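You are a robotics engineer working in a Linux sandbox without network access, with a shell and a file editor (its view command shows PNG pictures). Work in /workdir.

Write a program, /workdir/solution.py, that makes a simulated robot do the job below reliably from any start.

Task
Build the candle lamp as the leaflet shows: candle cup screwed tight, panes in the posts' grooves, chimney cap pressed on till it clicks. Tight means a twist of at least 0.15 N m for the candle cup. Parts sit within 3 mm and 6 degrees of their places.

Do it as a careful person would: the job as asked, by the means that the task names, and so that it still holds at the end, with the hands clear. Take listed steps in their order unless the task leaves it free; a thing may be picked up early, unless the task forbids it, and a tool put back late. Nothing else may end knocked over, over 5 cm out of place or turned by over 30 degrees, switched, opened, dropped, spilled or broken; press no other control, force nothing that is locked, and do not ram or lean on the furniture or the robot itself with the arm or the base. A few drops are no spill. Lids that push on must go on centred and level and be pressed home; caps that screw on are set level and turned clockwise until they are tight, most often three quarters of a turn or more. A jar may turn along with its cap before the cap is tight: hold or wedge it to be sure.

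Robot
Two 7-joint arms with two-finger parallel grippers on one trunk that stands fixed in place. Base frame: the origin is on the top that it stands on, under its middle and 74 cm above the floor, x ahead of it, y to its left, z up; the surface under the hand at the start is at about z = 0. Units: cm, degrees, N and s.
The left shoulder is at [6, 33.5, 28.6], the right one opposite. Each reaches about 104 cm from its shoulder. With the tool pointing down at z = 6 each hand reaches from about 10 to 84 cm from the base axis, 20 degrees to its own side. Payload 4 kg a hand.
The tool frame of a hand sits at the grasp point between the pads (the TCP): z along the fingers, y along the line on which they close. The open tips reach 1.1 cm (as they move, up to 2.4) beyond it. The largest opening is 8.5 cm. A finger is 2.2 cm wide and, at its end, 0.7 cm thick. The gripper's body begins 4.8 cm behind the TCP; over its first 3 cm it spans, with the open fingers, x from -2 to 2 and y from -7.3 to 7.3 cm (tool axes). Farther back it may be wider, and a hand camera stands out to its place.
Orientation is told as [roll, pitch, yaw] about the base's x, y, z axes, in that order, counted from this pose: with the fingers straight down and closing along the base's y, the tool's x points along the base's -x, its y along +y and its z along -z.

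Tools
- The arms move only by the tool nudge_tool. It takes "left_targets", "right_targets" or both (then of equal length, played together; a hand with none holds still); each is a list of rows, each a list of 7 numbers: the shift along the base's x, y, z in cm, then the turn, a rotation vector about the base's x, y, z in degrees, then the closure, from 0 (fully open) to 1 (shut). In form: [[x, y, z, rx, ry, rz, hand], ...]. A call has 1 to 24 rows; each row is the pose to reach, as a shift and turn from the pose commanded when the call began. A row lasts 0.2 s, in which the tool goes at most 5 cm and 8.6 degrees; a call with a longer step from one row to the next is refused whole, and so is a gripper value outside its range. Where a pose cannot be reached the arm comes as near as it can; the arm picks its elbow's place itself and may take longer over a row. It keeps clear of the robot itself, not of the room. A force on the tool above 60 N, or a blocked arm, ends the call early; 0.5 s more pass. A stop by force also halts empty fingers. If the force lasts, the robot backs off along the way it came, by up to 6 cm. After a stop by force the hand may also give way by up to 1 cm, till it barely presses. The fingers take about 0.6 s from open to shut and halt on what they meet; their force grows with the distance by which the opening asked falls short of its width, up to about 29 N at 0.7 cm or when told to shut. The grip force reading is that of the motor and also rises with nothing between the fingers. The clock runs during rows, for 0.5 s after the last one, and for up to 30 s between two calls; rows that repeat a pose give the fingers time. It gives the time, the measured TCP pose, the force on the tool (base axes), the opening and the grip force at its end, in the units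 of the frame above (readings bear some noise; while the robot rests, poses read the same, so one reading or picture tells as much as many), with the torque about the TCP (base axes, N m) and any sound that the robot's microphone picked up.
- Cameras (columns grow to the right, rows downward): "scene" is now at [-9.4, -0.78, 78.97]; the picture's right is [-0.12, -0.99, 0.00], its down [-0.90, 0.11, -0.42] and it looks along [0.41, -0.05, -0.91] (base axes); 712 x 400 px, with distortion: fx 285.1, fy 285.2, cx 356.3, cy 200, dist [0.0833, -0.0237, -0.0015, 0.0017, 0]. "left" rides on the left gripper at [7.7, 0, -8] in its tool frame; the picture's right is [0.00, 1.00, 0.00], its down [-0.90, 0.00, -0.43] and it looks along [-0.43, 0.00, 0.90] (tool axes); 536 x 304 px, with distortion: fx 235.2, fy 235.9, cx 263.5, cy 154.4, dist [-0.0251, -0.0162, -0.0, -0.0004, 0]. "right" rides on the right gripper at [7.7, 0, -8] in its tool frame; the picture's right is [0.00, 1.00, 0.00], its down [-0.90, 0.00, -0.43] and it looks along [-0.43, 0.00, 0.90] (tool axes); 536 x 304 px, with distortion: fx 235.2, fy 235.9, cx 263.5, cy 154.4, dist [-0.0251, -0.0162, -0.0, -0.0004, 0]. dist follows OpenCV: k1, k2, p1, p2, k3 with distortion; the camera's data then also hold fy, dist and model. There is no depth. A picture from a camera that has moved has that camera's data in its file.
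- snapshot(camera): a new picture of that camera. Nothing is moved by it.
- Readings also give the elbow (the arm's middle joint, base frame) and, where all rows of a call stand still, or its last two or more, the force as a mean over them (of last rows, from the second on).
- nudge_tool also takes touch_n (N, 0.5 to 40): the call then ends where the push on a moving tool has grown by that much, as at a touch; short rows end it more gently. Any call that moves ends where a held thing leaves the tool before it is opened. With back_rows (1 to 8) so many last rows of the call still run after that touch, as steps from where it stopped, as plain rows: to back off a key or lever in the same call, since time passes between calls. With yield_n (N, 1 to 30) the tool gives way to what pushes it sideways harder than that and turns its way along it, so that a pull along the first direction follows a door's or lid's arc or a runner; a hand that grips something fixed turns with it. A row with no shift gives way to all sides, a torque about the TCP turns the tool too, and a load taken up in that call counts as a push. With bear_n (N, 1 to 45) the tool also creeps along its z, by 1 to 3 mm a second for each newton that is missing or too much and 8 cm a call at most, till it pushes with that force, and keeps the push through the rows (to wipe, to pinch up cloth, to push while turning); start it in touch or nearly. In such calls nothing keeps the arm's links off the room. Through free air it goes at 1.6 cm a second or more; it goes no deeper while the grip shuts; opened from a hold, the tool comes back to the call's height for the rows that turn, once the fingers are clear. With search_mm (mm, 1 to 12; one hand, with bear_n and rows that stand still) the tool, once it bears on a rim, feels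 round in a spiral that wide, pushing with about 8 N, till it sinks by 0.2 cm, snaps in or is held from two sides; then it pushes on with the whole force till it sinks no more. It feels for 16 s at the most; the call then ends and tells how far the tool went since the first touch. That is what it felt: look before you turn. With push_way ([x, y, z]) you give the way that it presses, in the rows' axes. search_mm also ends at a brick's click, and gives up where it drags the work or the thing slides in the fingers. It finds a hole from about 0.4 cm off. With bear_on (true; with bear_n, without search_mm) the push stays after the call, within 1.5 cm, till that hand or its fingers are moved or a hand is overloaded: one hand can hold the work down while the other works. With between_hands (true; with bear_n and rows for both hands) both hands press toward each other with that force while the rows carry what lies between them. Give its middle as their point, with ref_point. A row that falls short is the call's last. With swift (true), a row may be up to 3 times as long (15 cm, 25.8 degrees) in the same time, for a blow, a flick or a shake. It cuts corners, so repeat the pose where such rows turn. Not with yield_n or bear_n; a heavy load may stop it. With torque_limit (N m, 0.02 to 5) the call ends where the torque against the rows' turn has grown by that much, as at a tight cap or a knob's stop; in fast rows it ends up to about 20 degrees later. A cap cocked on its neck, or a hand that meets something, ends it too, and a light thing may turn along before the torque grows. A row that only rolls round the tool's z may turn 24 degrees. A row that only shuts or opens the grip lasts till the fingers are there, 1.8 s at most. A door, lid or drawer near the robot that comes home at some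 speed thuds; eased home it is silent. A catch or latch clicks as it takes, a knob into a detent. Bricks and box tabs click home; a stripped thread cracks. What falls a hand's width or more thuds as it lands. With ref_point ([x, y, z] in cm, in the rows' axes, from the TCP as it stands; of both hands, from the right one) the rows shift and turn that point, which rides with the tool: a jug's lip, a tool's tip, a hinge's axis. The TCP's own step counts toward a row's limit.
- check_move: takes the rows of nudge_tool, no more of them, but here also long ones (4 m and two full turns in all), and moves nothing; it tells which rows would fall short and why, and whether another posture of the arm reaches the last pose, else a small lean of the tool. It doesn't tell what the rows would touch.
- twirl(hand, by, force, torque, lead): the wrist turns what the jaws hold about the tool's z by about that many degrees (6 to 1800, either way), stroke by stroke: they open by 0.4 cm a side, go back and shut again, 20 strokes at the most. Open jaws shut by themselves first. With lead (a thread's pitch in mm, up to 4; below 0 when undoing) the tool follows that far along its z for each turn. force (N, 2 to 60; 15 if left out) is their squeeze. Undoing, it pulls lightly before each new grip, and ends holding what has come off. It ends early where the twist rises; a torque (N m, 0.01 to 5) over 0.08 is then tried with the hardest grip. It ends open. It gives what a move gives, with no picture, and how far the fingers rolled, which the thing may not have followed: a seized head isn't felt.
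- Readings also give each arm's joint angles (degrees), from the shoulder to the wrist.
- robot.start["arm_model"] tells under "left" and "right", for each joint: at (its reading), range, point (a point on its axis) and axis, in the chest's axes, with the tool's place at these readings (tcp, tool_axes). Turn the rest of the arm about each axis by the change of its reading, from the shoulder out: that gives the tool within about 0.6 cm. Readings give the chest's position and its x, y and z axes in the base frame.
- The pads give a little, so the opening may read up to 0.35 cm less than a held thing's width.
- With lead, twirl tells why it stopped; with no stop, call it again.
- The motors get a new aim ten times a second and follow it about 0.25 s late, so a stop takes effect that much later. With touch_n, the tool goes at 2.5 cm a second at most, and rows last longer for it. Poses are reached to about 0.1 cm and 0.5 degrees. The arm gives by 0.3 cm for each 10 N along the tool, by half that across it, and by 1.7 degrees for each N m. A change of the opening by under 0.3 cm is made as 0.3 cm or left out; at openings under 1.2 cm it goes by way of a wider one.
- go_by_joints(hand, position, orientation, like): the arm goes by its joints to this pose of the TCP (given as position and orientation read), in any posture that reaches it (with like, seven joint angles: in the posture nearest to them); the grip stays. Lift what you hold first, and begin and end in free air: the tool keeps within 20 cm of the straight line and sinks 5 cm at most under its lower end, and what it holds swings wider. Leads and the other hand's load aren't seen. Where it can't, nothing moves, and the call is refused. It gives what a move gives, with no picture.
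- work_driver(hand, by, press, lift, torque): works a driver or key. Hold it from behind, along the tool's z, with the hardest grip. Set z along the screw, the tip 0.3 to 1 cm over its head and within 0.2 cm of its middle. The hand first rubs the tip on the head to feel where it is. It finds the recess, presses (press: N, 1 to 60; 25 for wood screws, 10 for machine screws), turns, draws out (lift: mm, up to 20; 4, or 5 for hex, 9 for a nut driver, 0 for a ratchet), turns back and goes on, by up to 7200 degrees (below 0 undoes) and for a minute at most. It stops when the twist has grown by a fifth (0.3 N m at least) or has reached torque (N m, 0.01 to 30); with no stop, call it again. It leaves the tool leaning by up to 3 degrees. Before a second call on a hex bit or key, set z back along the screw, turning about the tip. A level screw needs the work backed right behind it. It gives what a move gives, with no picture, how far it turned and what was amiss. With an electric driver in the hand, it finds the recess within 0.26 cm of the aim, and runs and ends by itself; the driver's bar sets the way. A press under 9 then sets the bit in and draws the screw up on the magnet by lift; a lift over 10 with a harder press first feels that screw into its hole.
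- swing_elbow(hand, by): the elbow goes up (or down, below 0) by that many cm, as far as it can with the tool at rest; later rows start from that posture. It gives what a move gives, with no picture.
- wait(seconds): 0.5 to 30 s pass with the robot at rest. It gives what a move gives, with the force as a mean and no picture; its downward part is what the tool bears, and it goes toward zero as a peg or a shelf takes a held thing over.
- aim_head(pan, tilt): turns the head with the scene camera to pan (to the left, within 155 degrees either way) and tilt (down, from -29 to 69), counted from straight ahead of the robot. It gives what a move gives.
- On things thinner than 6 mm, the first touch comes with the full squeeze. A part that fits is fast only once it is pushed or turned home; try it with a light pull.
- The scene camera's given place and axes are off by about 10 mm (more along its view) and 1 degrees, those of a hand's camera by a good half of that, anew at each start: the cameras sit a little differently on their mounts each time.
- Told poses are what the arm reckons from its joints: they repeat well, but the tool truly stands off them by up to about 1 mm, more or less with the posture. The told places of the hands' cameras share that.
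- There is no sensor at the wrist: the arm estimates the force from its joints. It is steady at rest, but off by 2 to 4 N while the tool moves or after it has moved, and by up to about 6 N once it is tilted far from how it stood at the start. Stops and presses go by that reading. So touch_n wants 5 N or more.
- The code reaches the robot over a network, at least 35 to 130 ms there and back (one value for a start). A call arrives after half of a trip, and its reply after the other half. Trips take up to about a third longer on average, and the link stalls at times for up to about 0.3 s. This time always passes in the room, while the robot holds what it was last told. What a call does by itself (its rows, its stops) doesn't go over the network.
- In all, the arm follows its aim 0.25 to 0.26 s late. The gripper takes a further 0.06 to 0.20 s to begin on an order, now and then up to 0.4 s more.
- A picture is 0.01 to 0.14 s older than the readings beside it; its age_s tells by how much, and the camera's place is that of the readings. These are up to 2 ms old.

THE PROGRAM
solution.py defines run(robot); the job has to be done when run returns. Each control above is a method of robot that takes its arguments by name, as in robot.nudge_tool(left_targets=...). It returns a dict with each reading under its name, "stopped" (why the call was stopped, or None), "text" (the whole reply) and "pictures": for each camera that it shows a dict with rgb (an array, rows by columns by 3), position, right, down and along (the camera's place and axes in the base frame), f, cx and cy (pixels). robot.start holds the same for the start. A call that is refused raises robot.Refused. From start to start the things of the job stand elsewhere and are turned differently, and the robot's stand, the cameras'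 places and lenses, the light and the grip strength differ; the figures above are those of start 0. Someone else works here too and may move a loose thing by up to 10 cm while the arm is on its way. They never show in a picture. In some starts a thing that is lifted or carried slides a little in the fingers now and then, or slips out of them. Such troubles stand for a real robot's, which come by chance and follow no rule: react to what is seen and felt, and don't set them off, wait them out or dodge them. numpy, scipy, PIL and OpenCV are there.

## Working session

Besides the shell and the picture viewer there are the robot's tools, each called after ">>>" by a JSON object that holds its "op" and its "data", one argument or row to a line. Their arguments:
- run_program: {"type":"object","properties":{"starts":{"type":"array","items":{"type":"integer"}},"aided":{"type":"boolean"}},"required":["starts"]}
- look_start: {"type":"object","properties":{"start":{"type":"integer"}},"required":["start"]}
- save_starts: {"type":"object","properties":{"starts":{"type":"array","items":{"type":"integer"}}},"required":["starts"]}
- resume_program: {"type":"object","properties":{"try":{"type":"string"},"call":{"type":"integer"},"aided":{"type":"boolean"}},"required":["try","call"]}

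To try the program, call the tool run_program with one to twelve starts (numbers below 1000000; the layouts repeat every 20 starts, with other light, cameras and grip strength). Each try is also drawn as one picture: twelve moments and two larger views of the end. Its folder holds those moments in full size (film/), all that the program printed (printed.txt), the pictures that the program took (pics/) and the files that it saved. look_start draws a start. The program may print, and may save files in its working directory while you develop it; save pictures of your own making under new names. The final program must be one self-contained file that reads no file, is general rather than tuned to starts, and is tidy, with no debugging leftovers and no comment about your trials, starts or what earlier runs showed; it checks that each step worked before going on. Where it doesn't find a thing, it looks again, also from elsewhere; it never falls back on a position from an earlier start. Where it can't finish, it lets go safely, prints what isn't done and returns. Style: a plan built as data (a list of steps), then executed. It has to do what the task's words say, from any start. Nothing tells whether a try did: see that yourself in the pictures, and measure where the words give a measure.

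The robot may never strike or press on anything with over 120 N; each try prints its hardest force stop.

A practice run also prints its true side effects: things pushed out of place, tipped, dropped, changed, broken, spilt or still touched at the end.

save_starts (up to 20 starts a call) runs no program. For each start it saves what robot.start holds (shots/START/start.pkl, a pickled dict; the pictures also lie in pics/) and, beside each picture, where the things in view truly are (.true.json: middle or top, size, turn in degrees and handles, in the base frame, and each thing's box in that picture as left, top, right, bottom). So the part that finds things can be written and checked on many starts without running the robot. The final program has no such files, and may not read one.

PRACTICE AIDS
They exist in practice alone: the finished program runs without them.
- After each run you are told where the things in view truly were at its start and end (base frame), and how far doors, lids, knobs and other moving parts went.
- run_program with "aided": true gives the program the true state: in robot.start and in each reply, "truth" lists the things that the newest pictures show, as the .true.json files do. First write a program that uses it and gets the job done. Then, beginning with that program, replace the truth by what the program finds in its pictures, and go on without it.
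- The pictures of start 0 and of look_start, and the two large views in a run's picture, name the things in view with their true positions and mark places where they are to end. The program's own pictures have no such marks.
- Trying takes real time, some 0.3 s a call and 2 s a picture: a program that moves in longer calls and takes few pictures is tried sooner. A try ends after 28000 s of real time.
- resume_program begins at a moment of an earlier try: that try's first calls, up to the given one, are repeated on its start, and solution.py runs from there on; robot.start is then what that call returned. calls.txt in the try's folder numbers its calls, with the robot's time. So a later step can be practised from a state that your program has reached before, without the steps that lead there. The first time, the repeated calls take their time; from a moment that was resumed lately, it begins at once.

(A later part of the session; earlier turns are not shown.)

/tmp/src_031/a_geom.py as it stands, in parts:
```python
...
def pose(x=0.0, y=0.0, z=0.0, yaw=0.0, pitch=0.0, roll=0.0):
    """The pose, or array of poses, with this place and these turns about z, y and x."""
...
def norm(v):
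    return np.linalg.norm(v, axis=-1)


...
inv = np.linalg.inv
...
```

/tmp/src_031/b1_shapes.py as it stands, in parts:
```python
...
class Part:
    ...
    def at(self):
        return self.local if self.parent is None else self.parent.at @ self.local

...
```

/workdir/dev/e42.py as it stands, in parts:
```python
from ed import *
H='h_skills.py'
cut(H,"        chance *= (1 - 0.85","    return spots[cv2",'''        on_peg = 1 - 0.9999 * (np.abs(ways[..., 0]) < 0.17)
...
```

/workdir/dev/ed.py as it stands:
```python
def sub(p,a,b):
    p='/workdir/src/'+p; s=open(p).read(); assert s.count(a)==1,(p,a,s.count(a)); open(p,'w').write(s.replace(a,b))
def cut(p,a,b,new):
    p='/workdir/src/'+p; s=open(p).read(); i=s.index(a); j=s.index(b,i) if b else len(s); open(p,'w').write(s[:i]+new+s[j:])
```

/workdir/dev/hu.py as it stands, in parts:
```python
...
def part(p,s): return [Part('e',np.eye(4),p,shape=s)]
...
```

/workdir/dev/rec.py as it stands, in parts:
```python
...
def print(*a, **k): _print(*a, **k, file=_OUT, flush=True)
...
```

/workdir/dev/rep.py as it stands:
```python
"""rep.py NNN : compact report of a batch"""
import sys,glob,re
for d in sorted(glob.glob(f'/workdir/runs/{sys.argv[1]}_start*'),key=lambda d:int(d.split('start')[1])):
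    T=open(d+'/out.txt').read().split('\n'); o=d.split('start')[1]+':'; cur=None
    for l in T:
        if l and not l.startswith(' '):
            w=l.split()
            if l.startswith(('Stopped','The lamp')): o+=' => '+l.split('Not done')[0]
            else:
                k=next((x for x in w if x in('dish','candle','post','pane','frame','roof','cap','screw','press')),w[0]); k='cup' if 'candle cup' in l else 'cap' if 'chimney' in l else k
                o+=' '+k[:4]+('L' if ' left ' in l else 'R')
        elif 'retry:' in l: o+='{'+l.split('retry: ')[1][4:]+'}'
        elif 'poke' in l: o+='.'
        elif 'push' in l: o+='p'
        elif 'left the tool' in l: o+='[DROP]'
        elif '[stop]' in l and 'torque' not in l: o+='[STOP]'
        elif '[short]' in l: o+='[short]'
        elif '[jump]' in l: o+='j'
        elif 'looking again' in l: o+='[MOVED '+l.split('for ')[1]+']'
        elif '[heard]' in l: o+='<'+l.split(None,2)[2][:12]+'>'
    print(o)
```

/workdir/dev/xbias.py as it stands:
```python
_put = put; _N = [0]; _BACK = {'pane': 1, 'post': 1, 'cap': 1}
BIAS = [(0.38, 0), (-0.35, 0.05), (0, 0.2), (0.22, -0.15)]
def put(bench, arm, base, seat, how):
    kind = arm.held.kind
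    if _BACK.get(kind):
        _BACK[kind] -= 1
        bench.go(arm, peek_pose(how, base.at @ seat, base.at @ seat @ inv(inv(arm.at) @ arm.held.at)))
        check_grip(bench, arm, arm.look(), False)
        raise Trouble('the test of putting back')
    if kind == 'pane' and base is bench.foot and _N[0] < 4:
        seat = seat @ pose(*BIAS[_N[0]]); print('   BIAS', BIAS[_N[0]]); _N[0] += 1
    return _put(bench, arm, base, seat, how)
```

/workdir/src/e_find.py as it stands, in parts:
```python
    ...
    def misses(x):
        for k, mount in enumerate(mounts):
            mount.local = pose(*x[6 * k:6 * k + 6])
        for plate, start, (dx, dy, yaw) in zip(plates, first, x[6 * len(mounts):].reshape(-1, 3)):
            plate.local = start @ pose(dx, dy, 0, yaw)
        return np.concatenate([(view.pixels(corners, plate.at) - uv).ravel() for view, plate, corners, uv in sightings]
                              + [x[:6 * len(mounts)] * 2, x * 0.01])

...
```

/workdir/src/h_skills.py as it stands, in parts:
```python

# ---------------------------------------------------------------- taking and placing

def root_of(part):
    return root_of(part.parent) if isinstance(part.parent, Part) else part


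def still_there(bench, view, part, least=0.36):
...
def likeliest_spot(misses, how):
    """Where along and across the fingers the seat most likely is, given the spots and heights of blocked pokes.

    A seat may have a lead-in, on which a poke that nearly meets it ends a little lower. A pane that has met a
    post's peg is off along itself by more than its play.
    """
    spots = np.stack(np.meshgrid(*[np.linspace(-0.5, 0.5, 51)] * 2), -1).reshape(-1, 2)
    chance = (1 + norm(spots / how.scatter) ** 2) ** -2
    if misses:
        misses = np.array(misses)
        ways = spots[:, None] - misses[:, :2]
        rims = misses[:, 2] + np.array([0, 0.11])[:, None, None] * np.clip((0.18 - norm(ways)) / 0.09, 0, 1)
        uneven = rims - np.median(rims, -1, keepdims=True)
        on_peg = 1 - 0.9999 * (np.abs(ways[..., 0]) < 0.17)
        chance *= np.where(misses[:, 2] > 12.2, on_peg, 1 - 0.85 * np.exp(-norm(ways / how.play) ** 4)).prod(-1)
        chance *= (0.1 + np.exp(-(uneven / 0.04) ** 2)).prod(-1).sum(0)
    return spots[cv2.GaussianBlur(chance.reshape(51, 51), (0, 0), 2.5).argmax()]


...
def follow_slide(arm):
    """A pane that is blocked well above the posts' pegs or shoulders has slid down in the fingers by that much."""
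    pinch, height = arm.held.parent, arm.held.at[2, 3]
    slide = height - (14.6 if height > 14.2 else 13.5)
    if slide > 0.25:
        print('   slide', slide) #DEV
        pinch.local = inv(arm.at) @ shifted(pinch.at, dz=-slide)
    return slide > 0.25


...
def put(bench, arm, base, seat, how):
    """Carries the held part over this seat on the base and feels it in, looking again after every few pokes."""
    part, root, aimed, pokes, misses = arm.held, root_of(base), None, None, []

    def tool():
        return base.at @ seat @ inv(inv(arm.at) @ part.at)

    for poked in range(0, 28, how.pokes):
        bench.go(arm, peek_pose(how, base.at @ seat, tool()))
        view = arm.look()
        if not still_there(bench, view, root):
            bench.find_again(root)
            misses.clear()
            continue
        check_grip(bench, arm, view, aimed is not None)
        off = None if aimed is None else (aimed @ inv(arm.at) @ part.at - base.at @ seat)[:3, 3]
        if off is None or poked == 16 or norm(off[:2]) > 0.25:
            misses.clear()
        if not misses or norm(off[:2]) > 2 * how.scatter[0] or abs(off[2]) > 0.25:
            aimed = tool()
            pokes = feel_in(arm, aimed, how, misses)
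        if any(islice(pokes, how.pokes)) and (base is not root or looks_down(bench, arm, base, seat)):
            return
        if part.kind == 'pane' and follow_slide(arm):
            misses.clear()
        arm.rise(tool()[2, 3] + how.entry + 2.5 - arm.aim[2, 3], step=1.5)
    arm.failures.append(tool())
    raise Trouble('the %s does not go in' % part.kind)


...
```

>>> {"op": "run_program", "data": {
  "starts": [71,70,56,47],
  "aided": true
}}

```text
start 71: the program ran to its end; ended at 892 s after 443 calls; force stops 0; side effects: none; picture: runs/033_start71/film.png
truly, at the start (base frame, cm): lamp foot middle [36.1, -38.9, 1.7], turned -8.0 degrees; drip dish middle [23.4, -39.4, 0.5], turned 61.0 degrees; lamp candle middle [27.0, -65.4, 2.5], turned 54.0 degrees; grooved post middle [25.5, -28.2, 8.2], turned 88.0 degrees; grooved post middle [30.6, -24.3, 8.2], turned 178.0 degrees; grooved post middle [35.5, -28.5, 8.2], turned 88.0 degrees; grooved post middle [40.6, -24.7, 8.2], turned 88.0 degrees; amber pane middle [24.4, -51.5, 6.9], turned -90.0 degrees; amber pane middle [29.6, -51.5, 6.9], turned -90.0 degrees; amber pane middle [34.4, -51.6, 6.9], turned -90.0 degrees; amber pane middle [39.4, -51.6, 6.9], turned -90.0 degrees; lamp top frame middle [10.0, -62.0, 0.6], turned -138.0 degrees; lamp roof middle [37.9, -14.1, 3.3], turned -89.0 degrees; candle cup middle [13.5, -24.1, 1.5], turned -22.0 degrees; chimney cap middle [15.0, -36.5, 1.1], turned -141.0 degrees; pane holder middle [32.0, -51.5, 1.4], turned -90.0 degrees
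truly, at the end (base frame, cm): lamp foot middle [36.2, -38.7, 1.7], turned -10.0 degrees; drip dish middle [36.1, -38.7, 2.4], turned 51.0 degrees; lamp candle middle [36.2, -38.7, 6.3], turned 64.0 degrees; grooved post middle [40.9, -35.4, 7.8], turned 170.0 degrees; grooved post middle [31.4, -42.0, 7.8], turned -10.0 degrees; grooved post middle [39.5, -43.5, 7.8], turned 80.0 degrees; grooved post middle [32.8, -33.9, 7.8], turned -102.0 degrees; amber pane middle [35.4, -42.7, 7.7], turned 170.0 degrees; amber pane middle [32.1, -38.0, 7.7], turned 80.0 degrees; amber pane middle [36.9, -34.7, 7.7], turned -10.0 degrees; amber pane middle [40.2, -39.5, 7.7], turned -100.0 degrees; lamp top frame middle [36.2, -38.6, 14.1], turned -10.0 degrees; lamp roof middle [36.2, -38.6, 17.2], turned -10.0 degrees; candle cup middle [36.2, -38.7, 3.7], turned 64.0 degrees; chimney cap middle [36.2, -38.6, 20.6], turned -20.0 degrees; lamp leaflet middle [57.2, -30.4, 13.3], turned -92.0 degrees

start 70: the program ran to its end; ended at 824 s after 426 calls; force stops 0; side effects: none; picture: runs/033_start70/film.png
truly, at the start (base frame, cm): lamp foot middle [29.9, -36.9, 1.7], turned -97.0 degrees; drip dish middle [40.8, -30.2, 0.5], turned -91.0 degrees; lamp candle middle [54.5, -11.6, 2.5], turned -148.0 degrees; grooved post middle [13.4, -26.6, 8.2], turned 93.0 degrees; grooved post middle [18.1, -22.4, 8.2], turned -177.0 degrees; grooved post middle [23.4, -26.1, 8.2], turned 93.0 degrees; grooved post middle [28.1, -21.8, 8.2], turned 93.0 degrees; amber pane middle [23.9, -51.3, 6.9], turned -90.0 degrees; amber pane middle [29.1, -51.3, 6.9], turned -90.0 degrees; amber pane middle [33.9, -51.3, 6.9], turned -90.0 degrees; amber pane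 middle [38.9, -51.3, 6.9], turned -90.0 degrees; lamp top frame middle [10.9, -50.2, 0.6], turned 163.0 degrees; lamp roof middle [38.5, -12.2, 3.3], turned -92.0 degrees; candle cup middle [43.6, -37.2, 1.5], turned -148.0 degrees; chimney cap middle [25.1, -62.9, 1.1], turned -153.0 degrees; fondue fork middle [26.6, 0.8, 9.3], turned -90.0 degrees
truly, at the end (base frame, cm): lamp foot middle [30.0, -37.0, 1.7], turned -101.0 degrees; drip dish middle [30.0, -36.9, 2.4], turned -142.0 degrees; lamp candle middle [30.0, -37.0, 6.3], turned 81.0 degrees; grooved post middle [25.2, -40.2, 7.8], turned -11.0 degrees; grooved post middle [26.7, -32.2, 7.8], turned -102.0 degrees; grooved post middle [34.8, -33.7, 7.8], turned 169.0 degrees; grooved post middle [33.3, -41.8, 7.8], turned 79.0 degrees; amber pane middle [25.9, -36.2, 7.7], turned 79.0 degrees; amber pane middle [30.8, -32.9, 7.7], turned -11.0 degrees; amber pane middle [29.3, -41.0, 7.7], turned 170.0 degrees; amber pane middle [34.0, -37.8, 7.7], turned -101.0 degrees; lamp top frame middle [30.0, -37.0, 14.1], turned 169.0 degrees; lamp roof middle [29.9, -37.0, 17.2], turned -101.0 degrees; candle cup middle [30.0, -37.0, 3.7], turned -179.0 degrees; chimney cap middle [29.9, -37.0, 20.6], turned -166.0 degrees; pane holder middle [31.3, -51.3, 1.4], turned -90.0 degrees

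start 56: the program ran to its end; ended at 789 s after 394 calls; force stops 0; side effects: none; picture: runs/033_start56/film.png
truly, at the start (base frame, cm): lamp foot middle [29.5, -3.0, 1.7], turned -90.0 degrees; drip dish middle [43.7, -2.7, 0.5], turned -94.0 degrees; lamp candle middle [51.2, 22.1, 2.5], turned 88.0 degrees; grooved post middle [19.4, 6.1, 8.2], turned 90.0 degrees; grooved post middle [24.3, 10.1, 8.2], turned -180.0 degrees; grooved post middle [29.4, 6.1, 8.2], turned 90.0 degrees; grooved post middle [34.3, 10.1, 8.2], turned 90.0 degrees; amber pane middle [29.2, -15.7, 6.9], turned -93.0 degrees; amber pane middle [34.4, -15.9, 6.9], turned -93.0 degrees; amber pane middle [39.2, -16.1, 6.9], turned -93.0 degrees; amber pane middle [44.2, -16.3, 6.9], turned -93.0 degrees; lamp top frame middle [11.7, -13.0, 0.6], turned -139.0 degrees; lamp roof middle [38.5, 22.8, 3.3], turned -92.0 degrees; candle cup middle [42.9, 12.1, 1.5], turned -46.0 degrees; chimney cap middle [27.8, 21.0, 1.1], turned 161.0 degrees; pane holder middle [36.8, -16.0, 1.4], turned -93.0 degrees
truly, at the end (base frame, cm): lamp foot middle [29.4, -2.9, 1.7], turned -91.0 degrees; lamp candle middle [29.4, -3.0, 6.3], turned 88.0 degrees; grooved post middle [25.2, -7.0, 7.8], turned -1.0 degrees; grooved post middle [33.5, -7.1, 7.8], turned 89.0 degrees; grooved post middle [33.6, 1.1, 7.8], turned 179.0 degrees; grooved post middle [25.4, 1.2, 7.8], turned -91.0 degrees; amber pane middle [29.5, 1.1, 7.7], turned 0.0 degrees; amber pane middle [25.3, -2.9, 7.7], turned 89.0 degrees; lamp top frame middle [29.4, -2.9, 14.1], turned 179.0 degrees; lamp roof middle [29.4, -2.9, 17.2], turned -91.0 degrees; chimney cap middle [29.4, -2.9, 20.6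], turned 160.0 degrees; fondue leaflet middle [49.5, 53.0, 13.3], turned -90.0 degrees; fondue fork middle [26.6, 35.8, 9.3], turned -90.0 degrees; post holder middle [26.8, 8.2, 1.2], turned -90.0 degrees; warmer leg middle [21.1, 35.8, 5.6], turned -90.0 degrees; pane holder middle [36.8, -16.0, 1.4], turned -93.0 degrees

start 47: the program ran to its end; ended at 1230 s after 628 calls; force stops 0; side effects: none; picture: runs/033_start47/film.png
truly, at the start (base frame, cm): lamp foot middle [26.3, -9.8, 1.7], turned -67.0 degrees; drip dish middle [39.0, -9.5, 0.5], turned 139.0 degrees; lamp candle middle [12.3, 7.1, 2.5], turned 36.0 degrees; grooved post middle [21.0, 2.6, 8.2], turned 90.0 degrees; grooved post middle [26.0, 6.6, 8.2], turned 180.0 degrees; grooved post middle [31.0, 2.6, 8.2], turned 90.0 degrees; grooved post middle [36.0, 6.6, 8.2], turned 90.0 degrees; amber pane middle [24.8, -25.8, 6.9], turned -82.0 degrees; amber pane middle [30.0, -25.1, 6.9], turned -82.0 degrees; amber pane middle [34.7, -24.4, 6.9], turned -82.0 degrees; amber pane middle [39.7, -23.8, 6.9], turned -82.0 degrees; lamp top frame middle [0.4, -15.8, 0.6], turned 16.0 degrees; lamp roof middle [39.5, 17.0, 3.3], turned 93.0 degrees; candle cup middle [14.7, -3.7, 1.5], turned 63.0 degrees; chimney cap middle [26.8, 17.6, 1.1], turned 96.0 degrees; lamp leaflet middle [59.3, -1.5, 13.3], turned -91.0 degrees
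truly, at the end (base frame, cm): lamp foot middle [26.4, -9.8, 1.7], turned -76.0 degrees; lamp candle middle [26.4, -9.8, 6.3], turned 49.0 degrees; grooved post middle [23.3, -14.7, 7.8], turned 14.0 degrees; grooved post middle [31.3, -12.8, 7.8], turned 103.0 degrees; grooved post middle [29.4, -4.8, 7.8], turned -166.0 degrees; grooved post middle [21.4, -6.8, 7.8], turned -76.0 degrees; amber pane middle [22.3, -10.7, 7.7], turned 104.0 degrees; amber pane middle [30.4, -8.9, 7.7], turned -77.0 degrees; amber pane middle [25.3, -5.8, 7.7], turned 13.0 degrees; lamp top frame middle [26.4, -9.8, 14.1], turned 103.0 degrees; lamp roof middle [26.3, -9.7, 17.2], turned -167.0 degrees; chimney cap middle [26.3, -9.7, 20.7], turned -160.0 degrees; fondue leaflet middle [49.5, 48.0, 13.3], turned -90.0 degrees; fondue fork middle [26.6, 30.8, 9.3], turned -90.0 degrees; post holder middle [28.5, 4.7, 1.2], turned -90.0 degrees; warmer leg middle [21.1, 30.8, 5.6], turned -90.0 degrees
```

```bash
cd /workdir; python3 dev/rep.py 033; for s in 71 70 56 47; do echo == $s; sed -n '/^pane 1/,/^top frame/p' runs/033_start$s/out.txt | grep -v sight | grep -v 'in hand' | paste -sd' ' | sed 's/  */ /g; s/pane \([0-9]\) in the/\npane \1/g; s/poke \[[^]]* \([-0-9.]*\) *\] \[[^]]*\] aim \[[^]]*\]/|\1/g' | cut -c1-1500; done
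```

```text
47: dishL. cupL. screL candR.... postL.{test of putting back} postL. postL. postL. postL. paneR.{test of putting back} paneR.............................{pane does not go in} paneL... paneR..... paneR..... paneR. framL. roofR.. capR{test of putting back} capR.p presR<snap> => The lamp is built.
56:j dishL. cupL. screL candL. postL.{test of putting back} postL. postL. postL. postL. paneL.{test of putting back} paneL.. paneL.. paneL.. paneR... framL. roofR. capR{test of putting back} capR. presR<snap> => The lamp is built.
70: dishR. cupR. screR candR. postR.{test of putting back} postR. postR. postR. postL. paneR.{test of putting back} paneR.... paneR.. paneR... paneR..... framR. roofR. capR{test of putting back} capR. presR<snap> => The lamp is built.
71: dishR. cupL. screR candR. postR.{test of putting back} postR. postR.. postR.. postR... paneR.{test of putting back} paneR..... paneR.. paneR. paneR....... framR. roofR[DROP]{roof slipped out} roofR. capR{test of putting back} capR.p presR<snap> => The lamp is built.
== 71

pane 1 grooves right 1.2 [ 24.39 -51.39 11.13 -90.34 0. 0.76] 458.5 grip 0.28 putting back: the test of putting back |0.26 got [-0.08 0.05] retry: the test of putting back 
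pane 1 grooves right 1.2 [ 24.37 -51.43 11.13 -90.26 0. 0.76] 491.8 grip 0.28 BIAS (0.38, 0) |12.52 got [-0.08 0.01] |12.38 got [-0.06 0.01] |12.45 got [-0.23 -0.02] |12.36 got [0.02 0.03] |0.51 got [0.21 0.02] placed 0.85 [ 0. 0. 0.01 -0. 0.5 -0.23] 
pane 2 grooves right 1.8 [ 39.3 -51.46 11.13 89.95 0. -1.11] 559.1 grip 0.28 BIAS (-0.35, 0.05) |12.52 got [-0.05 -0.03] |-0.01 got [ 0.22 -0. ] placed 0.82 [-0. 0.01 -0.07 -0. 0.13 -0.27] 
pane 3 grooves right 4.3 [ 34.35 -51.43 11.13 89.89 0. -1. ] 603.8 grip 0.31 BIAS (0, 0.2) | got [-0.02 -0.04] placed 0.74 [-0. 0.02 -0.05 -0. 0.26 -0.36] 
pane 4 grooves right 0.1 [ 29.71 -51.39 11.13 90.05 0. 1.31] 640.2 grip 0.28 BIAS (0.22, -0.15) |11.54 got [-0.04 0.06] |11.57 got [-0.08 0.04] |11.42 got [-0.03 -0.05] |11.42 got [-0. -0.11] |11.42 got [-0.02 -0.14] |11.42 got [-0.01 -0.05] |0.02 got [-0.11 0.22] placed 0.95 [ 0. 0.01 -0.02 -0. -0. -0.21] top frame on the posts right 0.7 [ 12.91 -64.87 2.49 42.33 0. 0. ] 747.1
== 70

pane 1 grooves right 4.3 [ 33.75 -51.18 11.13 -90.11 0. 1. ] 416.9 grip 0.29 putting back: the test of putting back | got [-0.05 0.03] retry: the test of putting back 
pane 1 grooves right 4.3 [ 33.76 -51.24 11.13 -90.16 0. 1. ] 457.0 grip 0.29 BIAS (0.38, 0) | got [-0.06 0.04] |0.03 got [0.24 0.03] leaning post [-0.01 0.04 0. 0.52 1.39 5.27] |11.52 got [ 0.12 -0.09] |0.03 got [0.21 0.21] placed 0.71 [ 0. -0.07 0.09 0. 0.52 -0.02] 
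pane 2 grooves right 0.0 [ 38.77 -51.26 11.13 89.78 -0. -1.01] 527.6 grip 0.29 BIAS (-0.35, 0.05) |12.57 got [-0.08 -0.03] |-0.01 got [ 0.16 -0.01] placed 0.7 [-0.02 -0.06 0.19 0. 1.18 -0.63] 
pane 3 grooves right 1.1 [ 29.11 -51.18 11.13 89.9 0. 1.49] 570.5 grip 0.29 BIAS (0, 0.2) | got [-0.05 -0.02] |11.48 got [-0.01 0.03] |-0.02 got [-0.03 -0.09] placed 0.63 [ 0. -0.1 0.21 0. 0.05 -0.65] 
pane 4 grooves right 2.7 [ 23.63 -51.28 11.11 90.06 -16. -0.75] 623.4 grip 0.29 BIAS (0.22, -0.15) |11.53 got [-0.06 -0.06] |11.52 got [0.02 0.05] |11.49 got [0.05 0.06] |11.53 got [-0.02 -0.12] |0.02 got [-0.06 0.16] placed 0.86 [ 0. -0. 0.04 -0. 1.66 0.07] top frame on the posts right 2.2 [ 14.82 -51.29 2.71 73.15 -16. 0. ] 702.6
== 56

pane 1 grooves left 1.6 [ 29.16 -15.6 11.13 87.34 0. -1.14] 427.3 grip 0.29 putting back: the test of putting back |-0.02 got [-0.01 -0.01] retry: the test of putting back 
pane 1 grooves left 1.6 [ 29.1 -15.6 11.13 87.35 0. -1.14] 461.1 grip 0.29 BIAS (0.38, 0) |12.61 got [ 0.04 -0.07] |0.02 got [-0.27 0.09] placed 0.83 [-0. 0.01 -0.04 -0. 0.37 -0.23] 
pane 2 grooves left 4.3 [ 34.44 -15.82 11.13 87.38 0. 0.97] 504.8 grip 0.29 BIAS (-0.35, 0.05) |12.56 got [-0.08 -0.08] |0.02 got [ 0.29 -0. ] placed 0.75 [-0. 0.01 -0.08 -0. 0.35 -0.15] 
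pane 3 grooves left 1.6 [ 39.09 -16.01 11.13 87.36 0. -1.1 ] 550.9 grip 0.29 BIAS (0, 0.2) |11.49 got [-0.01 0.01] |0.01 got [-0.06 -0.16] placed 0.8 [-0. 0.01 -0.01 0. 0. -0.24] 
pane 4 grooves right 0.0 [ 44.12 -16.28 11.13 87.45 0. -1.17] 598.6 grip 0.29 BIAS (0.22, -0.15) |11.53 got [-0. -0.06] |11.46 got [-0.04 0. ] |0.01 got [-0.12 0.09] placed 0.95 [-0. -0.02 0.01 0. -0.42 -0.05] top frame on the posts left 0.0 [ 14.49 -16.02 2.49 -138.59 0. 0. ] 662.2
== 47

pane 1 grooves right 2.6 [ 39.59 -23.85 11.13 97.73 -8. -1.01] 453.2 grip 0.26 putting back: the test of putting back |0.02 got [ 0.04 -0.03] retry: the test of putting back 
pane 1 grooves right 3.7 [ 39.54 -23.96 11.11 98.12 -16. -1.04] 493.5 grip 0.26 BIAS (0.38, 0) |12.61 got [ 0. -0.13] |12.53 got [ 0.01 -0.14] |12.46 got [-0.03 -0.12] |12.49 got [ 0.12 -0.08] |12.34 got [-0.03 -0.21] |12.24 got [ 0.02 -0.08] |12.19 got [-0.17 -0.03] slide 0.6856280475850074 |11.54 got [-0.02 -0.18] |11.55 got [-0.02 -0.02] |11.54 got [-0. 0.07] |11.54 got [ 0.04 -0.06] |11.54 got [0.05 0.15] |11.52 got [ 0.07 -0.02] |11.52 got [-0.06 0.27] |13.03 got [0. 0.07] slide 0.43359264690198884 | got [-0. -0.18] | got [ 0.01 -0.14] |11.13 got [ 0.05 -0.03] | got [-0.02 0.03] |11.07 got [ 0.06 -0. ] |11.06 got [-0.02 0.1 ] |11.06 got [-0.04 0.17] |11.06 got [ 0.02 -0.23] |11.05 got [ 0.01 -0.12] |10.98 got [ 0.06 -0.13] |10.97 got [-0. -0.13] |10.97 got [ 0.01 -0.04] | got [0.02 0.02] putting back: the pane does not go in | got [ 0.02 -0.05] retry: the pane does not go in 
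pane 1 grooves left 1.7 [ 24.66 -25.86 11.13 97.8 0. -0.93] 817.1 grip 0.26 BIAS (-0.35, 0.05) |12.59 got [-0.02 -0.03] |11.51 got [0.23 0.05] |0.01 got [ 0.29 -0.04] placed 0.82 [0. 0.08 0.15 0. 0.68 0.09] 
pane 2 grooves right 4.2 [ 34.66 -24.36 11.13 97.59 0. -0.9 ] 874.9 grip 0.26 BIAS (0, 0.2) |11.52 got [ 0.19 -0.1 ] |11.51 got [ 0.08 -0.03] |11.54 got [0.06 0.09] |11.51 got [ 0.03 -0.03] |0.03 got [-0. -0.13] placed 0.95 [-0. 0.1 -0.02 0. 0.08 0.4 ] 
pane 3 grooves right 0.0 [ 39.54 -23.8 11.13 97.86 0. -1. ] 954.4 grip 0.26 BIAS (0.22, -0.15) |11.53 got [ 0.01 -0.16] |11.56 got [-0.11 -0.07] |11.54 got [-0.07 -0.02] |0.97 got [-0.04 0.06] leaning post [ 0.03 0.02 0. 1.1 -8.73 2.02] |0.03 got [-0.08 0.14] placed 0.71 [-0.02 -0.28 0.18 0. -0.62 -1.19] 
pane 4 grooves right 0.0 [ 29.98 -25.18 11.13 97.58 0. 1.35] 1037.6 grip 0.26 |0.02 got [-0.06 -0. ] placed 0.81 [-0. -0.05 0.09 -0. -0.66 -0.17] top frame on the posts left 0.2 [ -3.69 -16.98 2.49 -73.72 0. 0. ] 1080.4
```

```bash
cd /workdir && sed -n '/BIAS (0.38/,/retry/p' runs/033_start47/out.txt | head -70 | cut -c1-100; echo; sed -n '/BIAS (0.38/,/placed/p' runs/033_start71/out.txt | cut -c1-100
```

```text
   BIAS (0.38, 0)
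   sight foot 0.71 [-0.07 -0.13 -0.21]
   in hand pane 0.67 -0.02 [ 0.02  0.   -0.  ] 0.1
   poke [-0.05  0.12 12.61] [1.  1.3 0.1]
     aim [0. 0.] got [ 0.   -0.13]
   sight foot 0.68 [-0.   -0.    0.04]
   in hand pane 0.68 -0.18 [ 0.17  0.07 -0.  ] 1.0
   poke [-0.02  0.08 12.53] [ 2.1  1.2 -0.7]
     aim [0.02 0.  ] got [ 0.01 -0.14]
   sight foot 0.69 [ 0.03 -0.01  0.02]
   in hand pane 0.66 -0.26 [ 0.26  0.04 -0.  ] 1.5
   poke [-0.    0.1  12.46] [ 0.5 -0.4 -0.7]
     aim [0. 0.] got [-0.03 -0.12]
   sight foot 0.7 [-0.03  0.02  0.02]
   in hand pane 0.67 0.0 [-0.    0.01 -0.  ] 0.0
   poke [ 0.02  0.13 12.49] [ 1.1  0.2 -1. ]
     aim [0.18 0.06] got [ 0.12 -0.08]
   sight foot 0.72 [ 0.01 -0.    0.03]
   in hand pane 0.67 -0.34 [0.32 0.1  0.  ] 2.0
   poke [ 0.01  0.16 12.34] [-1.1  0.4 -0.2]
     aim [0. 0.] got [-0.03 -0.21]
   sight foot 0.72 [ 0.   -0.04  0.05]
   in hand pane 0.63 -0.56 [0.56 0.08 0.01] 3.2
   poke [-0.03  0.1  12.24] [ 0.5 -1.3  0.4]
     aim [0. 0.] got [ 0.02 -0.08]
   sight foot 0.7 [0.   0.01 0.05]
   in hand pane 0.59 0.0 [-0.    0.02  0.  ] 0.2
   poke [-0.03  0.08 12.19] [-0.2  0.1  0.1]
     aim [-0.19  0.04] got [-0.17 -0.03]
   slide 0.6856280475850074
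   sight foot 0.73 [-0.02  0.01  0.05]
   in hand pane 0.6 0.0 [-0.  0.  0.] 0.6
   poke [-0.03  0.17 11.54] [ 0.1 -0.9 -1.4]
     aim [0. 0.] got [-0.02 -0.18]
   sight foot 0.73 [ 0.01 -0.   -0.03]
   in hand pane 0.55 0.0 [-0.01  0.03 -0.  ] 0.2
   poke [ 0.    0.1  11.55] [ 1.   3.6 -0.5]
     aim [0.01 0.09] got [-0.02 -0.02]
   sight foot 0.7 [-0.01 -0.   -0.03]
   in hand pane 0.55 0.0 [-0.    0.01 -0.  ] 0.0
   poke [-0.01  0.1  11.54] [ 1.5 -0.5 -0.2]
     aim [0.02 0.18] got [-0.    0.07]
   sight foot 0.73 [0.01 0.   0.08]
   in hand pane 0.54 0.0 [ 0.01 -0.03  0.  ] 0.0
   poke [-0.05  0.08 11.54] [ 0.4  0.7 -1.1]
     aim [0.02 0.04] got [ 0.04 -0.06]
   sight foot 0.73 [-0.   -0.01 -0.06]
   in hand pane 0.56 0.0 [-0.01  0.03 -0.  ] 0.0
   poke [-0.07  0.08 11.54] [ 0.9 -0.8 -1.6]
     aim [0.01 0.26] got [0.05 0.15]
   sight foot 0.73 [-0.03  0.03  0.06]
   in hand pane 0.57 0.0 [-0.    0.01 -0.  ] 0.0
   poke [-0.05  0.13 11.52] [ 1.7  2.1 -0.1]
     aim [0.   0.12] got [ 0.07 -0.02]
   sight foot 0.73 [ 0.02 -0.04 -0.07]
   in hand pane 0.55 0.0 [ 0.01 -0.03  0.  ] 0.1
   poke [-0.    0.09 11.52] [2.3 0.8 0. ]
     aim [-0.03  0.39] got [-0.06  0.27]
   sight foot 0.73 [ 0.   -0.    0.03]
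   in hand pane 0.56 0.0 [ 0.   -0.01  0.  ] 0.0
   poke [-0.03  0.08 13.03] [ 0.8 -2.7 -1.2]
     aim [-0.    0.19] got [0.   0.07]
   slide 0.43359264690198884
   sight foot 0.73 [0.01 0.01 0.08]
   in hand pane 0.54 0.0 [-0.    0.01 -0.  ] 0.0
   poke [-0.01  0.11 11.1 ] [0.5 1.8 0.7]
     aim [0. 0.] got [-0.   -0.18]
   sight foot 0.72 [-0.02  0.   -0.08]
   in hand pane 0.56 0.0 [ 0.   -0.01  0.  ] 0.0
   poke [-0.03  0.06 11.1 ] [0.2 0.  0.5]

   BIAS (0.38, 0)
   sight foot 0.69 [-0.01  0.01 -0.1 ]
   in hand pane 0.66 0.0 [0.01 0.06 0.  ] 0.1
   poke [ 0.03 -0.01 12.52] [ 0.  -2.3 -0.5]
     aim [0. 0.] got [-0.08  0.01]
   sight foot 0.7 [-0.02  0.01  0.07]
   in hand pane 0.67 0.02 [ 0.01 -0.06 -0.  ] 0.1
   poke [ 0.08 -0.01 12.38] [ 0.2 -0.2 -1. ]
     aim [ 0.16 -0.  ] got [-0.06  0.01]
   sight foot 0.69 [ 0.02  0.01 -0.01]
   in hand pane 0.65 0.24 [ 0.24 -0.01  0.  ] 1.4
   poke [ 0.09 -0.02 12.45] [-1.5 -0.8 -1.3]
     aim [0. 0.] got [-0.23 -0.02]
   sight foot 0.67 [-0.   -0.02  0.05]
   in hand pane 0.65 0.0 [-0.   -0.02 -0.  ] 0.0
   poke [ 0.02  0.03 12.36] [-1.  -0.4  0.9]
     aim [0.12 0.01] got [0.02 0.03]
   sight foot 0.7 [-0.02 -0.01 -0.04]
   in hand pane 0.67 0.0 [-0.   -0.01 -0.  ] 0.1
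   poke [0.08 0.02 0.51] [-2.1 -0.9  2.3]
     aim [0.35 0.  ] got [0.21 0.02]
   sight foot 0.71 [ 0.07 -0.06  0.6 ]
   placed 0.85 [ 0.    0.    0.01 -0.    0.5  -0.23]
```

```bash
cd /workdir/dev && cat > e43.py <<'E'
from ed import *
H='h_skills.py'
cut(H,"        off = None if aimed is None else","            misses.clear()\n        if not misses or",'''        off = (aimed @ inv(arm.at) @ part.at - base.at @ seat)[:3, 3] if misses else np.zeros(3)
        along = off @ (base.at @ seat)[:3, 0]
        if abs(along) > 0.1 and (misses[-1] - aimed)[2, 3] > ON_PEG:        # a pane tips toward the peg that it meets
            print('   tipped', along) #DEV
            seat = seat @ pose(-0.13 * np.sign(along))
        if poked == 16 or norm(off[:2]) > 0.25:
''')
sub(H,"misses[:, 2] > 12.2","misses[:, 2] > ON_PEG")
sub(H,'''    pinch, height = arm.held.parent, arm.held.at[2, 3]
    slide = height - (14.6 if height > 14.2 else 13.5)
''','''    pinch, height = arm.held.parent, arm.held.at[2, 3] - 2.0
    slide = height - (12.6 if height > ON_PEG else 11.5)
''')
sub(H,'''taking and placing

def root_of''','''taking and placing

ON_PEG = 12.1       # a pane that is blocked higher than this over its seat stands on a post's peg, not on its shoulder


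def root_of''')
E
python3 e43.py && cd .. && sed -i "s/_BACK = {.*/_BACK = {'frame': 1, 'roof': 1, 'candle': 1}/; s/^BIAS = .*/BIAS = [(0.38, 0), (-0.38, 0.05), (0.35, 0.1), (-0.33, -0.1)]/" dev/xbias.py && ./build.sh xbias.py && sed -n '/^def put(/,/^def let_go/p' src/h_skills.py
```

```text
def put(bench, arm, base, seat, how):
    """Carries the held part over this seat on the base and feels it in, looking again after every few pokes."""
    part, root, aimed, pokes, misses = arm.held, root_of(base), None, None, []

    def tool():
        return base.at @ seat @ inv(inv(arm.at) @ part.at)

    for poked in range(0, 28, how.pokes):
        bench.go(arm, peek_pose(how, base.at @ seat, tool()))
        view = arm.look()
        if not still_there(bench, view, root):
            bench.find_again(root)
            misses.clear()
            continue
        check_grip(bench, arm, view, aimed is not None)
        off = (aimed @ inv(arm.at) @ part.at - base.at @ seat)[:3, 3] if misses else np.zeros(3)
        along = off @ (base.at @ seat)[:3, 0]
        if abs(along) > 0.1 and (misses[-1] - aimed)[2, 3] > ON_PEG:        # a pane tips toward the peg that it meets
            print('   tipped', along) #DEV
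            seat = seat @ pose(-0.13 * np.sign(along))
        if poked == 16 or norm(off[:2]) > 0.25:
            misses.clear()
        if not misses or norm(off[:2]) > 2 * how.scatter[0] or abs(off[2]) > 0.25:
            aimed = tool()
            pokes = feel_in(arm, aimed, how, misses)
        if any(islice(pokes, how.pokes)) and (base is not root or looks_down(bench, arm, base, seat)):
            return
        if part.kind == 'pane' and follow_slide(arm):
            misses.clear()
        arm.rise(tool()[2, 3] + how.entry + 2.5 - arm.aim[2, 3], step=1.5)
    arm.failures.append(tool())
    raise Trouble('the %s does not go in' % part.kind)


def let_go(arm, parent, local):
```

>>> {"op": "run_program", "data": {
  "starts": [47,51],
  "aided": true
}}

```text
start 47: the program ran to its end; ended at 858 s after 425 calls; force stops 0; side effects: none; picture: runs/034_start47/film.png
truly, at the start (base frame, cm): lamp foot middle [26.3, -9.8, 1.7], turned -67.0 degrees; drip dish middle [39.0, -9.5, 0.5], turned 139.0 degrees; lamp candle middle [12.3, 7.1, 2.5], turned 36.0 degrees; grooved post middle [21.0, 2.6, 8.2], turned 90.0 degrees; grooved post middle [26.0, 6.6, 8.2], turned 180.0 degrees; grooved post middle [31.0, 2.6, 8.2], turned 90.0 degrees; grooved post middle [36.0, 6.6, 8.2], turned 90.0 degrees; amber pane middle [24.8, -25.8, 6.9], turned -82.0 degrees; amber pane middle [30.0, -25.1, 6.9], turned -82.0 degrees; amber pane middle [34.7, -24.4, 6.9], turned -82.0 degrees; amber pane middle [39.7, -23.8, 6.9], turned -82.0 degrees; lamp top frame middle [0.4, -15.8, 0.6], turned 16.0 degrees; lamp roof middle [39.5, 17.0, 3.3], turned 93.0 degrees; candle cup middle [14.7, -3.7, 1.5], turned 63.0 degrees; chimney cap middle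 [26.8, 17.6, 1.1], turned 96.0 degrees; lamp leaflet middle [59.3, -1.5, 13.3], turned -91.0 degrees
truly, at the end (base frame, cm): lamp foot middle [26.3, -9.7, 1.7], turned -83.0 degrees; lamp candle middle [26.4, -9.7, 6.3], turned 63.0 degrees; grooved post middle [22.7, -14.3, 7.8], turned 7.0 degrees; grooved post middle [30.9, -13.3, 7.8], turned 96.0 degrees; grooved post middle [29.9, -5.2, 7.8], turned -175.0 degrees; grooved post middle [21.8, -6.1, 7.8], turned -83.0 degrees; amber pane middle [30.4, -9.3, 7.7], turned -83.0 degrees; amber pane middle [22.2, -10.1, 7.7], turned 96.0 degrees; amber pane middle [25.8, -5.6, 7.7], turned 6.0 degrees; lamp top frame middle [26.3, -9.7, 14.1], turned 97.0 degrees; lamp roof middle [26.3, -9.6, 17.2], turned -174.0 degrees; chimney cap middle [26.3, -9.6, 20.6], turned -167.0 degrees; fondue leaflet middle [49.5, 48.0, 13.3], turned -90.0 degrees; fondue fork middle [26.6, 30.8, 9.3], turned -90.0 degrees; post holder middle [28.4, 4.6, 1.2], turned -90.0 degrees; warmer leg middle [21.1, 30.8, 5.6], turned -90.0 degrees

start 51: the program ran to its end; ended at 833 s after 432 calls; force stops 0; side effects: none; picture: runs/034_start51/film.png
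truly, at the start (base frame, cm): lamp foot middle [36.1, -38.9, 1.7], turned -8.0 degrees; drip dish middle [23.4, -39.4, 0.5], turned 61.0 degrees; lamp candle middle [27.0, -65.4, 2.5], turned 54.0 degrees; grooved post middle [25.5, -28.2, 8.2], turned 88.0 degrees; grooved post middle [30.6, -24.3, 8.2], turned 178.0 degrees; grooved post middle [35.5, -28.5, 8.2], turned 88.0 degrees; grooved post middle [40.6, -24.7, 8.2], turned 88.0 degrees; amber pane middle [24.4, -51.5, 6.9], turned -90.0 degrees; amber pane middle [29.6, -51.5, 6.9], turned -90.0 degrees; amber pane middle [34.4, -51.6, 6.9], turned -90.0 degrees; amber pane middle [39.4, -51.6, 6.9], turned -90.0 degrees; lamp top frame middle [10.0, -62.0, 0.6], turned -138.0 degrees; lamp roof middle [37.9, -14.1, 3.3], turned -89.0 degrees; candle cup middle [13.5, -24.1, 1.5], turned -22.0 degrees; chimney cap middle [15.0, -36.5, 1.1], turned -141.0 degrees; lamp leaflet middle [57.2, -30.4, 13.3], turned -92.0 degrees
truly, at the end (base frame, cm): lamp foot middle [36.3, -38.6, 1.7], turned -25.0 degrees; drip dish middle [36.3, -38.6, 2.4], turned 36.0 degrees; grooved post middle [41.7, -36.6, 7.8], turned 155.0 degrees; grooved post middle [30.8, -40.6, 7.8], turned -26.0 degrees; grooved post middle [38.3, -44.0, 7.8], turned 65.0 degrees; grooved post middle [34.3, -33.1, 7.8], turned -115.0 degrees; amber pane middle [38.0, -34.9, 7.7], turned -26.0 degrees; amber pane middle [32.6, -36.8, 7.7], turned 65.0 degrees; lamp top frame middle [36.3, -38.6, 14.1], turned -115.0 degrees; lamp roof middle [36.4, -38.5, 17.2], turned -115.0 degrees; chimney cap middle [36.4, -38.5, 20.6], turned -166.0 degrees; lamp leaflet middle [57.2, -30.4, 13.3], turned -92.0 degrees; post holder middle [33.1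, -26.4, 1.2], turned -92.0 degrees; pane holder middle [32.0, -51.5, 1.4], turned -90.0 degrees; fondue leaflet middle [49.5, 18.0, 13.3], turned -90.0 degrees
```

```bash
cd /workdir; python3 dev/rep.py 034; for s in 47 51; do echo == $s; sed -n '/^pane 1/,/^top frame/p' runs/034_start$s/out.txt | grep -v sight | grep -v 'in hand' | paste -sd' ' | sed 's/  */ /g; s/pane \([0-9]\) in the/\npane \1/g; s/poke \[[^]]* \([-0-9.][-0-9.]*\) *\] \[[^]]*\] aim \[[^]]*\]/|\1/g' | cut -c1-1200; grep -h '^ *stroke' runs/034_start$s/out.txt; done
```

```text
47: dishL. cupL. screL candR{test of putting back} candR..... postL. postL.... postL. postL. paneR.. paneL.. paneR.... paneR.. framL{test of putting back} framL. roofR{test of putting back} roofR. capR. presR<snap> => The lamp is built.
51: dishR. cupR. screR candR{test of putting back} candR. postR. postR. postR... postR.. paneR. paneR... paneR... paneR...... framR{test of putting back} framR. roofR{test of putting back} roofR. capR...... presR<snap> => The lamp is built.
== 47

pane 1 grooves right 3.6 [ 34.63 -24.49 11.13 97.45 0. -0.97] 466.6 grip 0.26 BIAS (0.38, 0) |12.59 got [0.13 0.05] |0.03 got [-0.15 -0.01] placed 0.91 [-0. -0. -0.05 -0. 0.5 0.06] 
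pane 2 grooves left 1.7 [ 24.66 -25.87 11.13 97.5 0. -0.87] 523.0 grip 0.26 BIAS (-0.38, 0.05) |12.58 got [-0.08 0.1 ] |0.02 got [0.31 0.03] placed 0.84 [-0.01 0.08 0.06 0. 1.6 0.19] 
pane 3 grooves right 0.0 [ 39.6 -23.65 11.13 97.53 0. -1.07] 575.5 grip 0.26 BIAS (0.35, 0.1) |11.48 got [-0.1 0. ] |12.57 got [-0.02 -0.11] |12.58 got [ 0.17 -0.12] true up False [ 0.02 0. -0.01] [-0.15 0.3 -0.75] true up True [ 0.02 0. -0.02] [-0.15 0.3 -0.75] |-0.01 got [-0.19 -0.12] placed 0.68 [-0. 0.03 -0.01 0. 0.04 0.46] 
pane 4 grooves right 0.0 [ 29.93 -25.22 11.13 97.72 0. 1.29] 643.1 grip 0.26 BIAS (-0.33, -0.1) |12.56 got [-0.13 0.02] |-0.01 got [0.25 0.06] placed 0.72 [-0. -0. -0.09 -0. 0.05 0.06] top frame on the posts left 0.2 [ -3.69 -16.98 2.49 -73.74 0. 0. ] 693.0
   stroke 168.0 False [-2.3  1.7  5.1] 2.67 -0.08
   stroke 336.0 False [-1.9  1.2  5.3] 2.64 -0.08
   stroke 504.0 False [-2.   2.1  7.1] 2.64 -0.08
   stroke 672.0 False [-2.   2.6  5.3] 2.67 -0.11
   stroke 840.0 False [-1.2  2.2  7.3] 2.61 -0.04
   stroke 1008.0 False [-2.3  2.1  5.2] 2.67 -0.11
   stroke 1032.0 False [-3.3  2.2  7.1] 2.64 -0.02
   stroke 1032.0 True [-2.1  2.6 12.9] 2.64 -0.04
   stroke 1032.0 True [-2.3 -1.1  4.5] 2.67 -0.12
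   stroke 1032.0 True [-2.8  0.8  5.8] 2.64 -0.12
== 51

pane 1 grooves right 4.5 [ 29.73 -51.47 11.13 -89.92 -0. -1.31] 423.4 grip 0.29 BIAS (0.38, 0) |0.64 got [ 0.05 -0.03] placed 0.67 [0. 0.06 0.01 0. 1.23 0.14] 
pane 2 grooves right 0.2 [ 24.39 -51.5 11.13 89.49 0. -0.88] 460.2 grip 0.29 BIAS (-0.38, 0.05) |12.61 got [ 0.01 -0.13] |12.6 got [-0.22 -0.04] |0.01 got [ 0.3 -0.01] placed 0.76 [ 0. 0.01 -0.08 0. -0.21 -0.14] 
pane 3 grooves right 1.7 [ 34.34 -51.48 11.13 89.87 0. -1.05] 510.7 grip 0.29 BIAS (0.35, 0.1) |12.58 got [-0.05 -0.11] |12.55 got [ 0.21 -0.06] |-0.04 got [-0.33 0.02] placed 0.7 [ 0. 0.01 -0.05 0. -0.68 -0.25] 
pane 4 grooves right 0.0 [ 39.33 -51.53 11.13 89.66 0. -1.1 ] 560.8 grip 0.29 BIAS (-0.33, -0.1) |12.99 got [-0.08 0.01] slide 0.38725068536008855 |0.97 got [0.05 0.05] leaning post [-0.05 0.02 0. -0.02 -0.27 4.33] |12.6 got [-0.06 0.07] |11.53 got [ 0.11 -0.02] |11.52 got [ 0.08 -0.17] |0.02 got [0.24 0.25] placed 0.76 [-0.04 0.09 0.11 0. -1.6 -0.08] top frame on the posts right 0.7 [ 12.88 -64.99 2.49 42.25 0. 0. ] 659.6
   stroke 168.0 False [-0.5 -0.8  9.3] 2.69 -0.01
   stroke 336.0 False [-0.6 -1.6 11.4] 2.62 -0.04
   stroke 504.0 False [-0.9 -1.3 10.9] 2.69 -0.01
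   stroke 672.0 False [-1.2 -4.5 11.1] 2.69 -0.03
   stroke 840.0 False [-0.7 -1.7  7.5] 2.62 -0.05
   stroke 1008.0 False [-1.8  0.3  7.4] 2.69 -0.03
   stroke 1032.0 False [-0.2 -0.1 10.9] 2.62 0.0
   stroke 1032.0 True [-0.3 -0.5 16.3] 2.69 -0.12
   stroke 1032.0 True [1.2 1.5 8.2] 2.69 -0.11
   stroke 1032.0 True [0.3 0.  8.8] 2.62 -0.13
```

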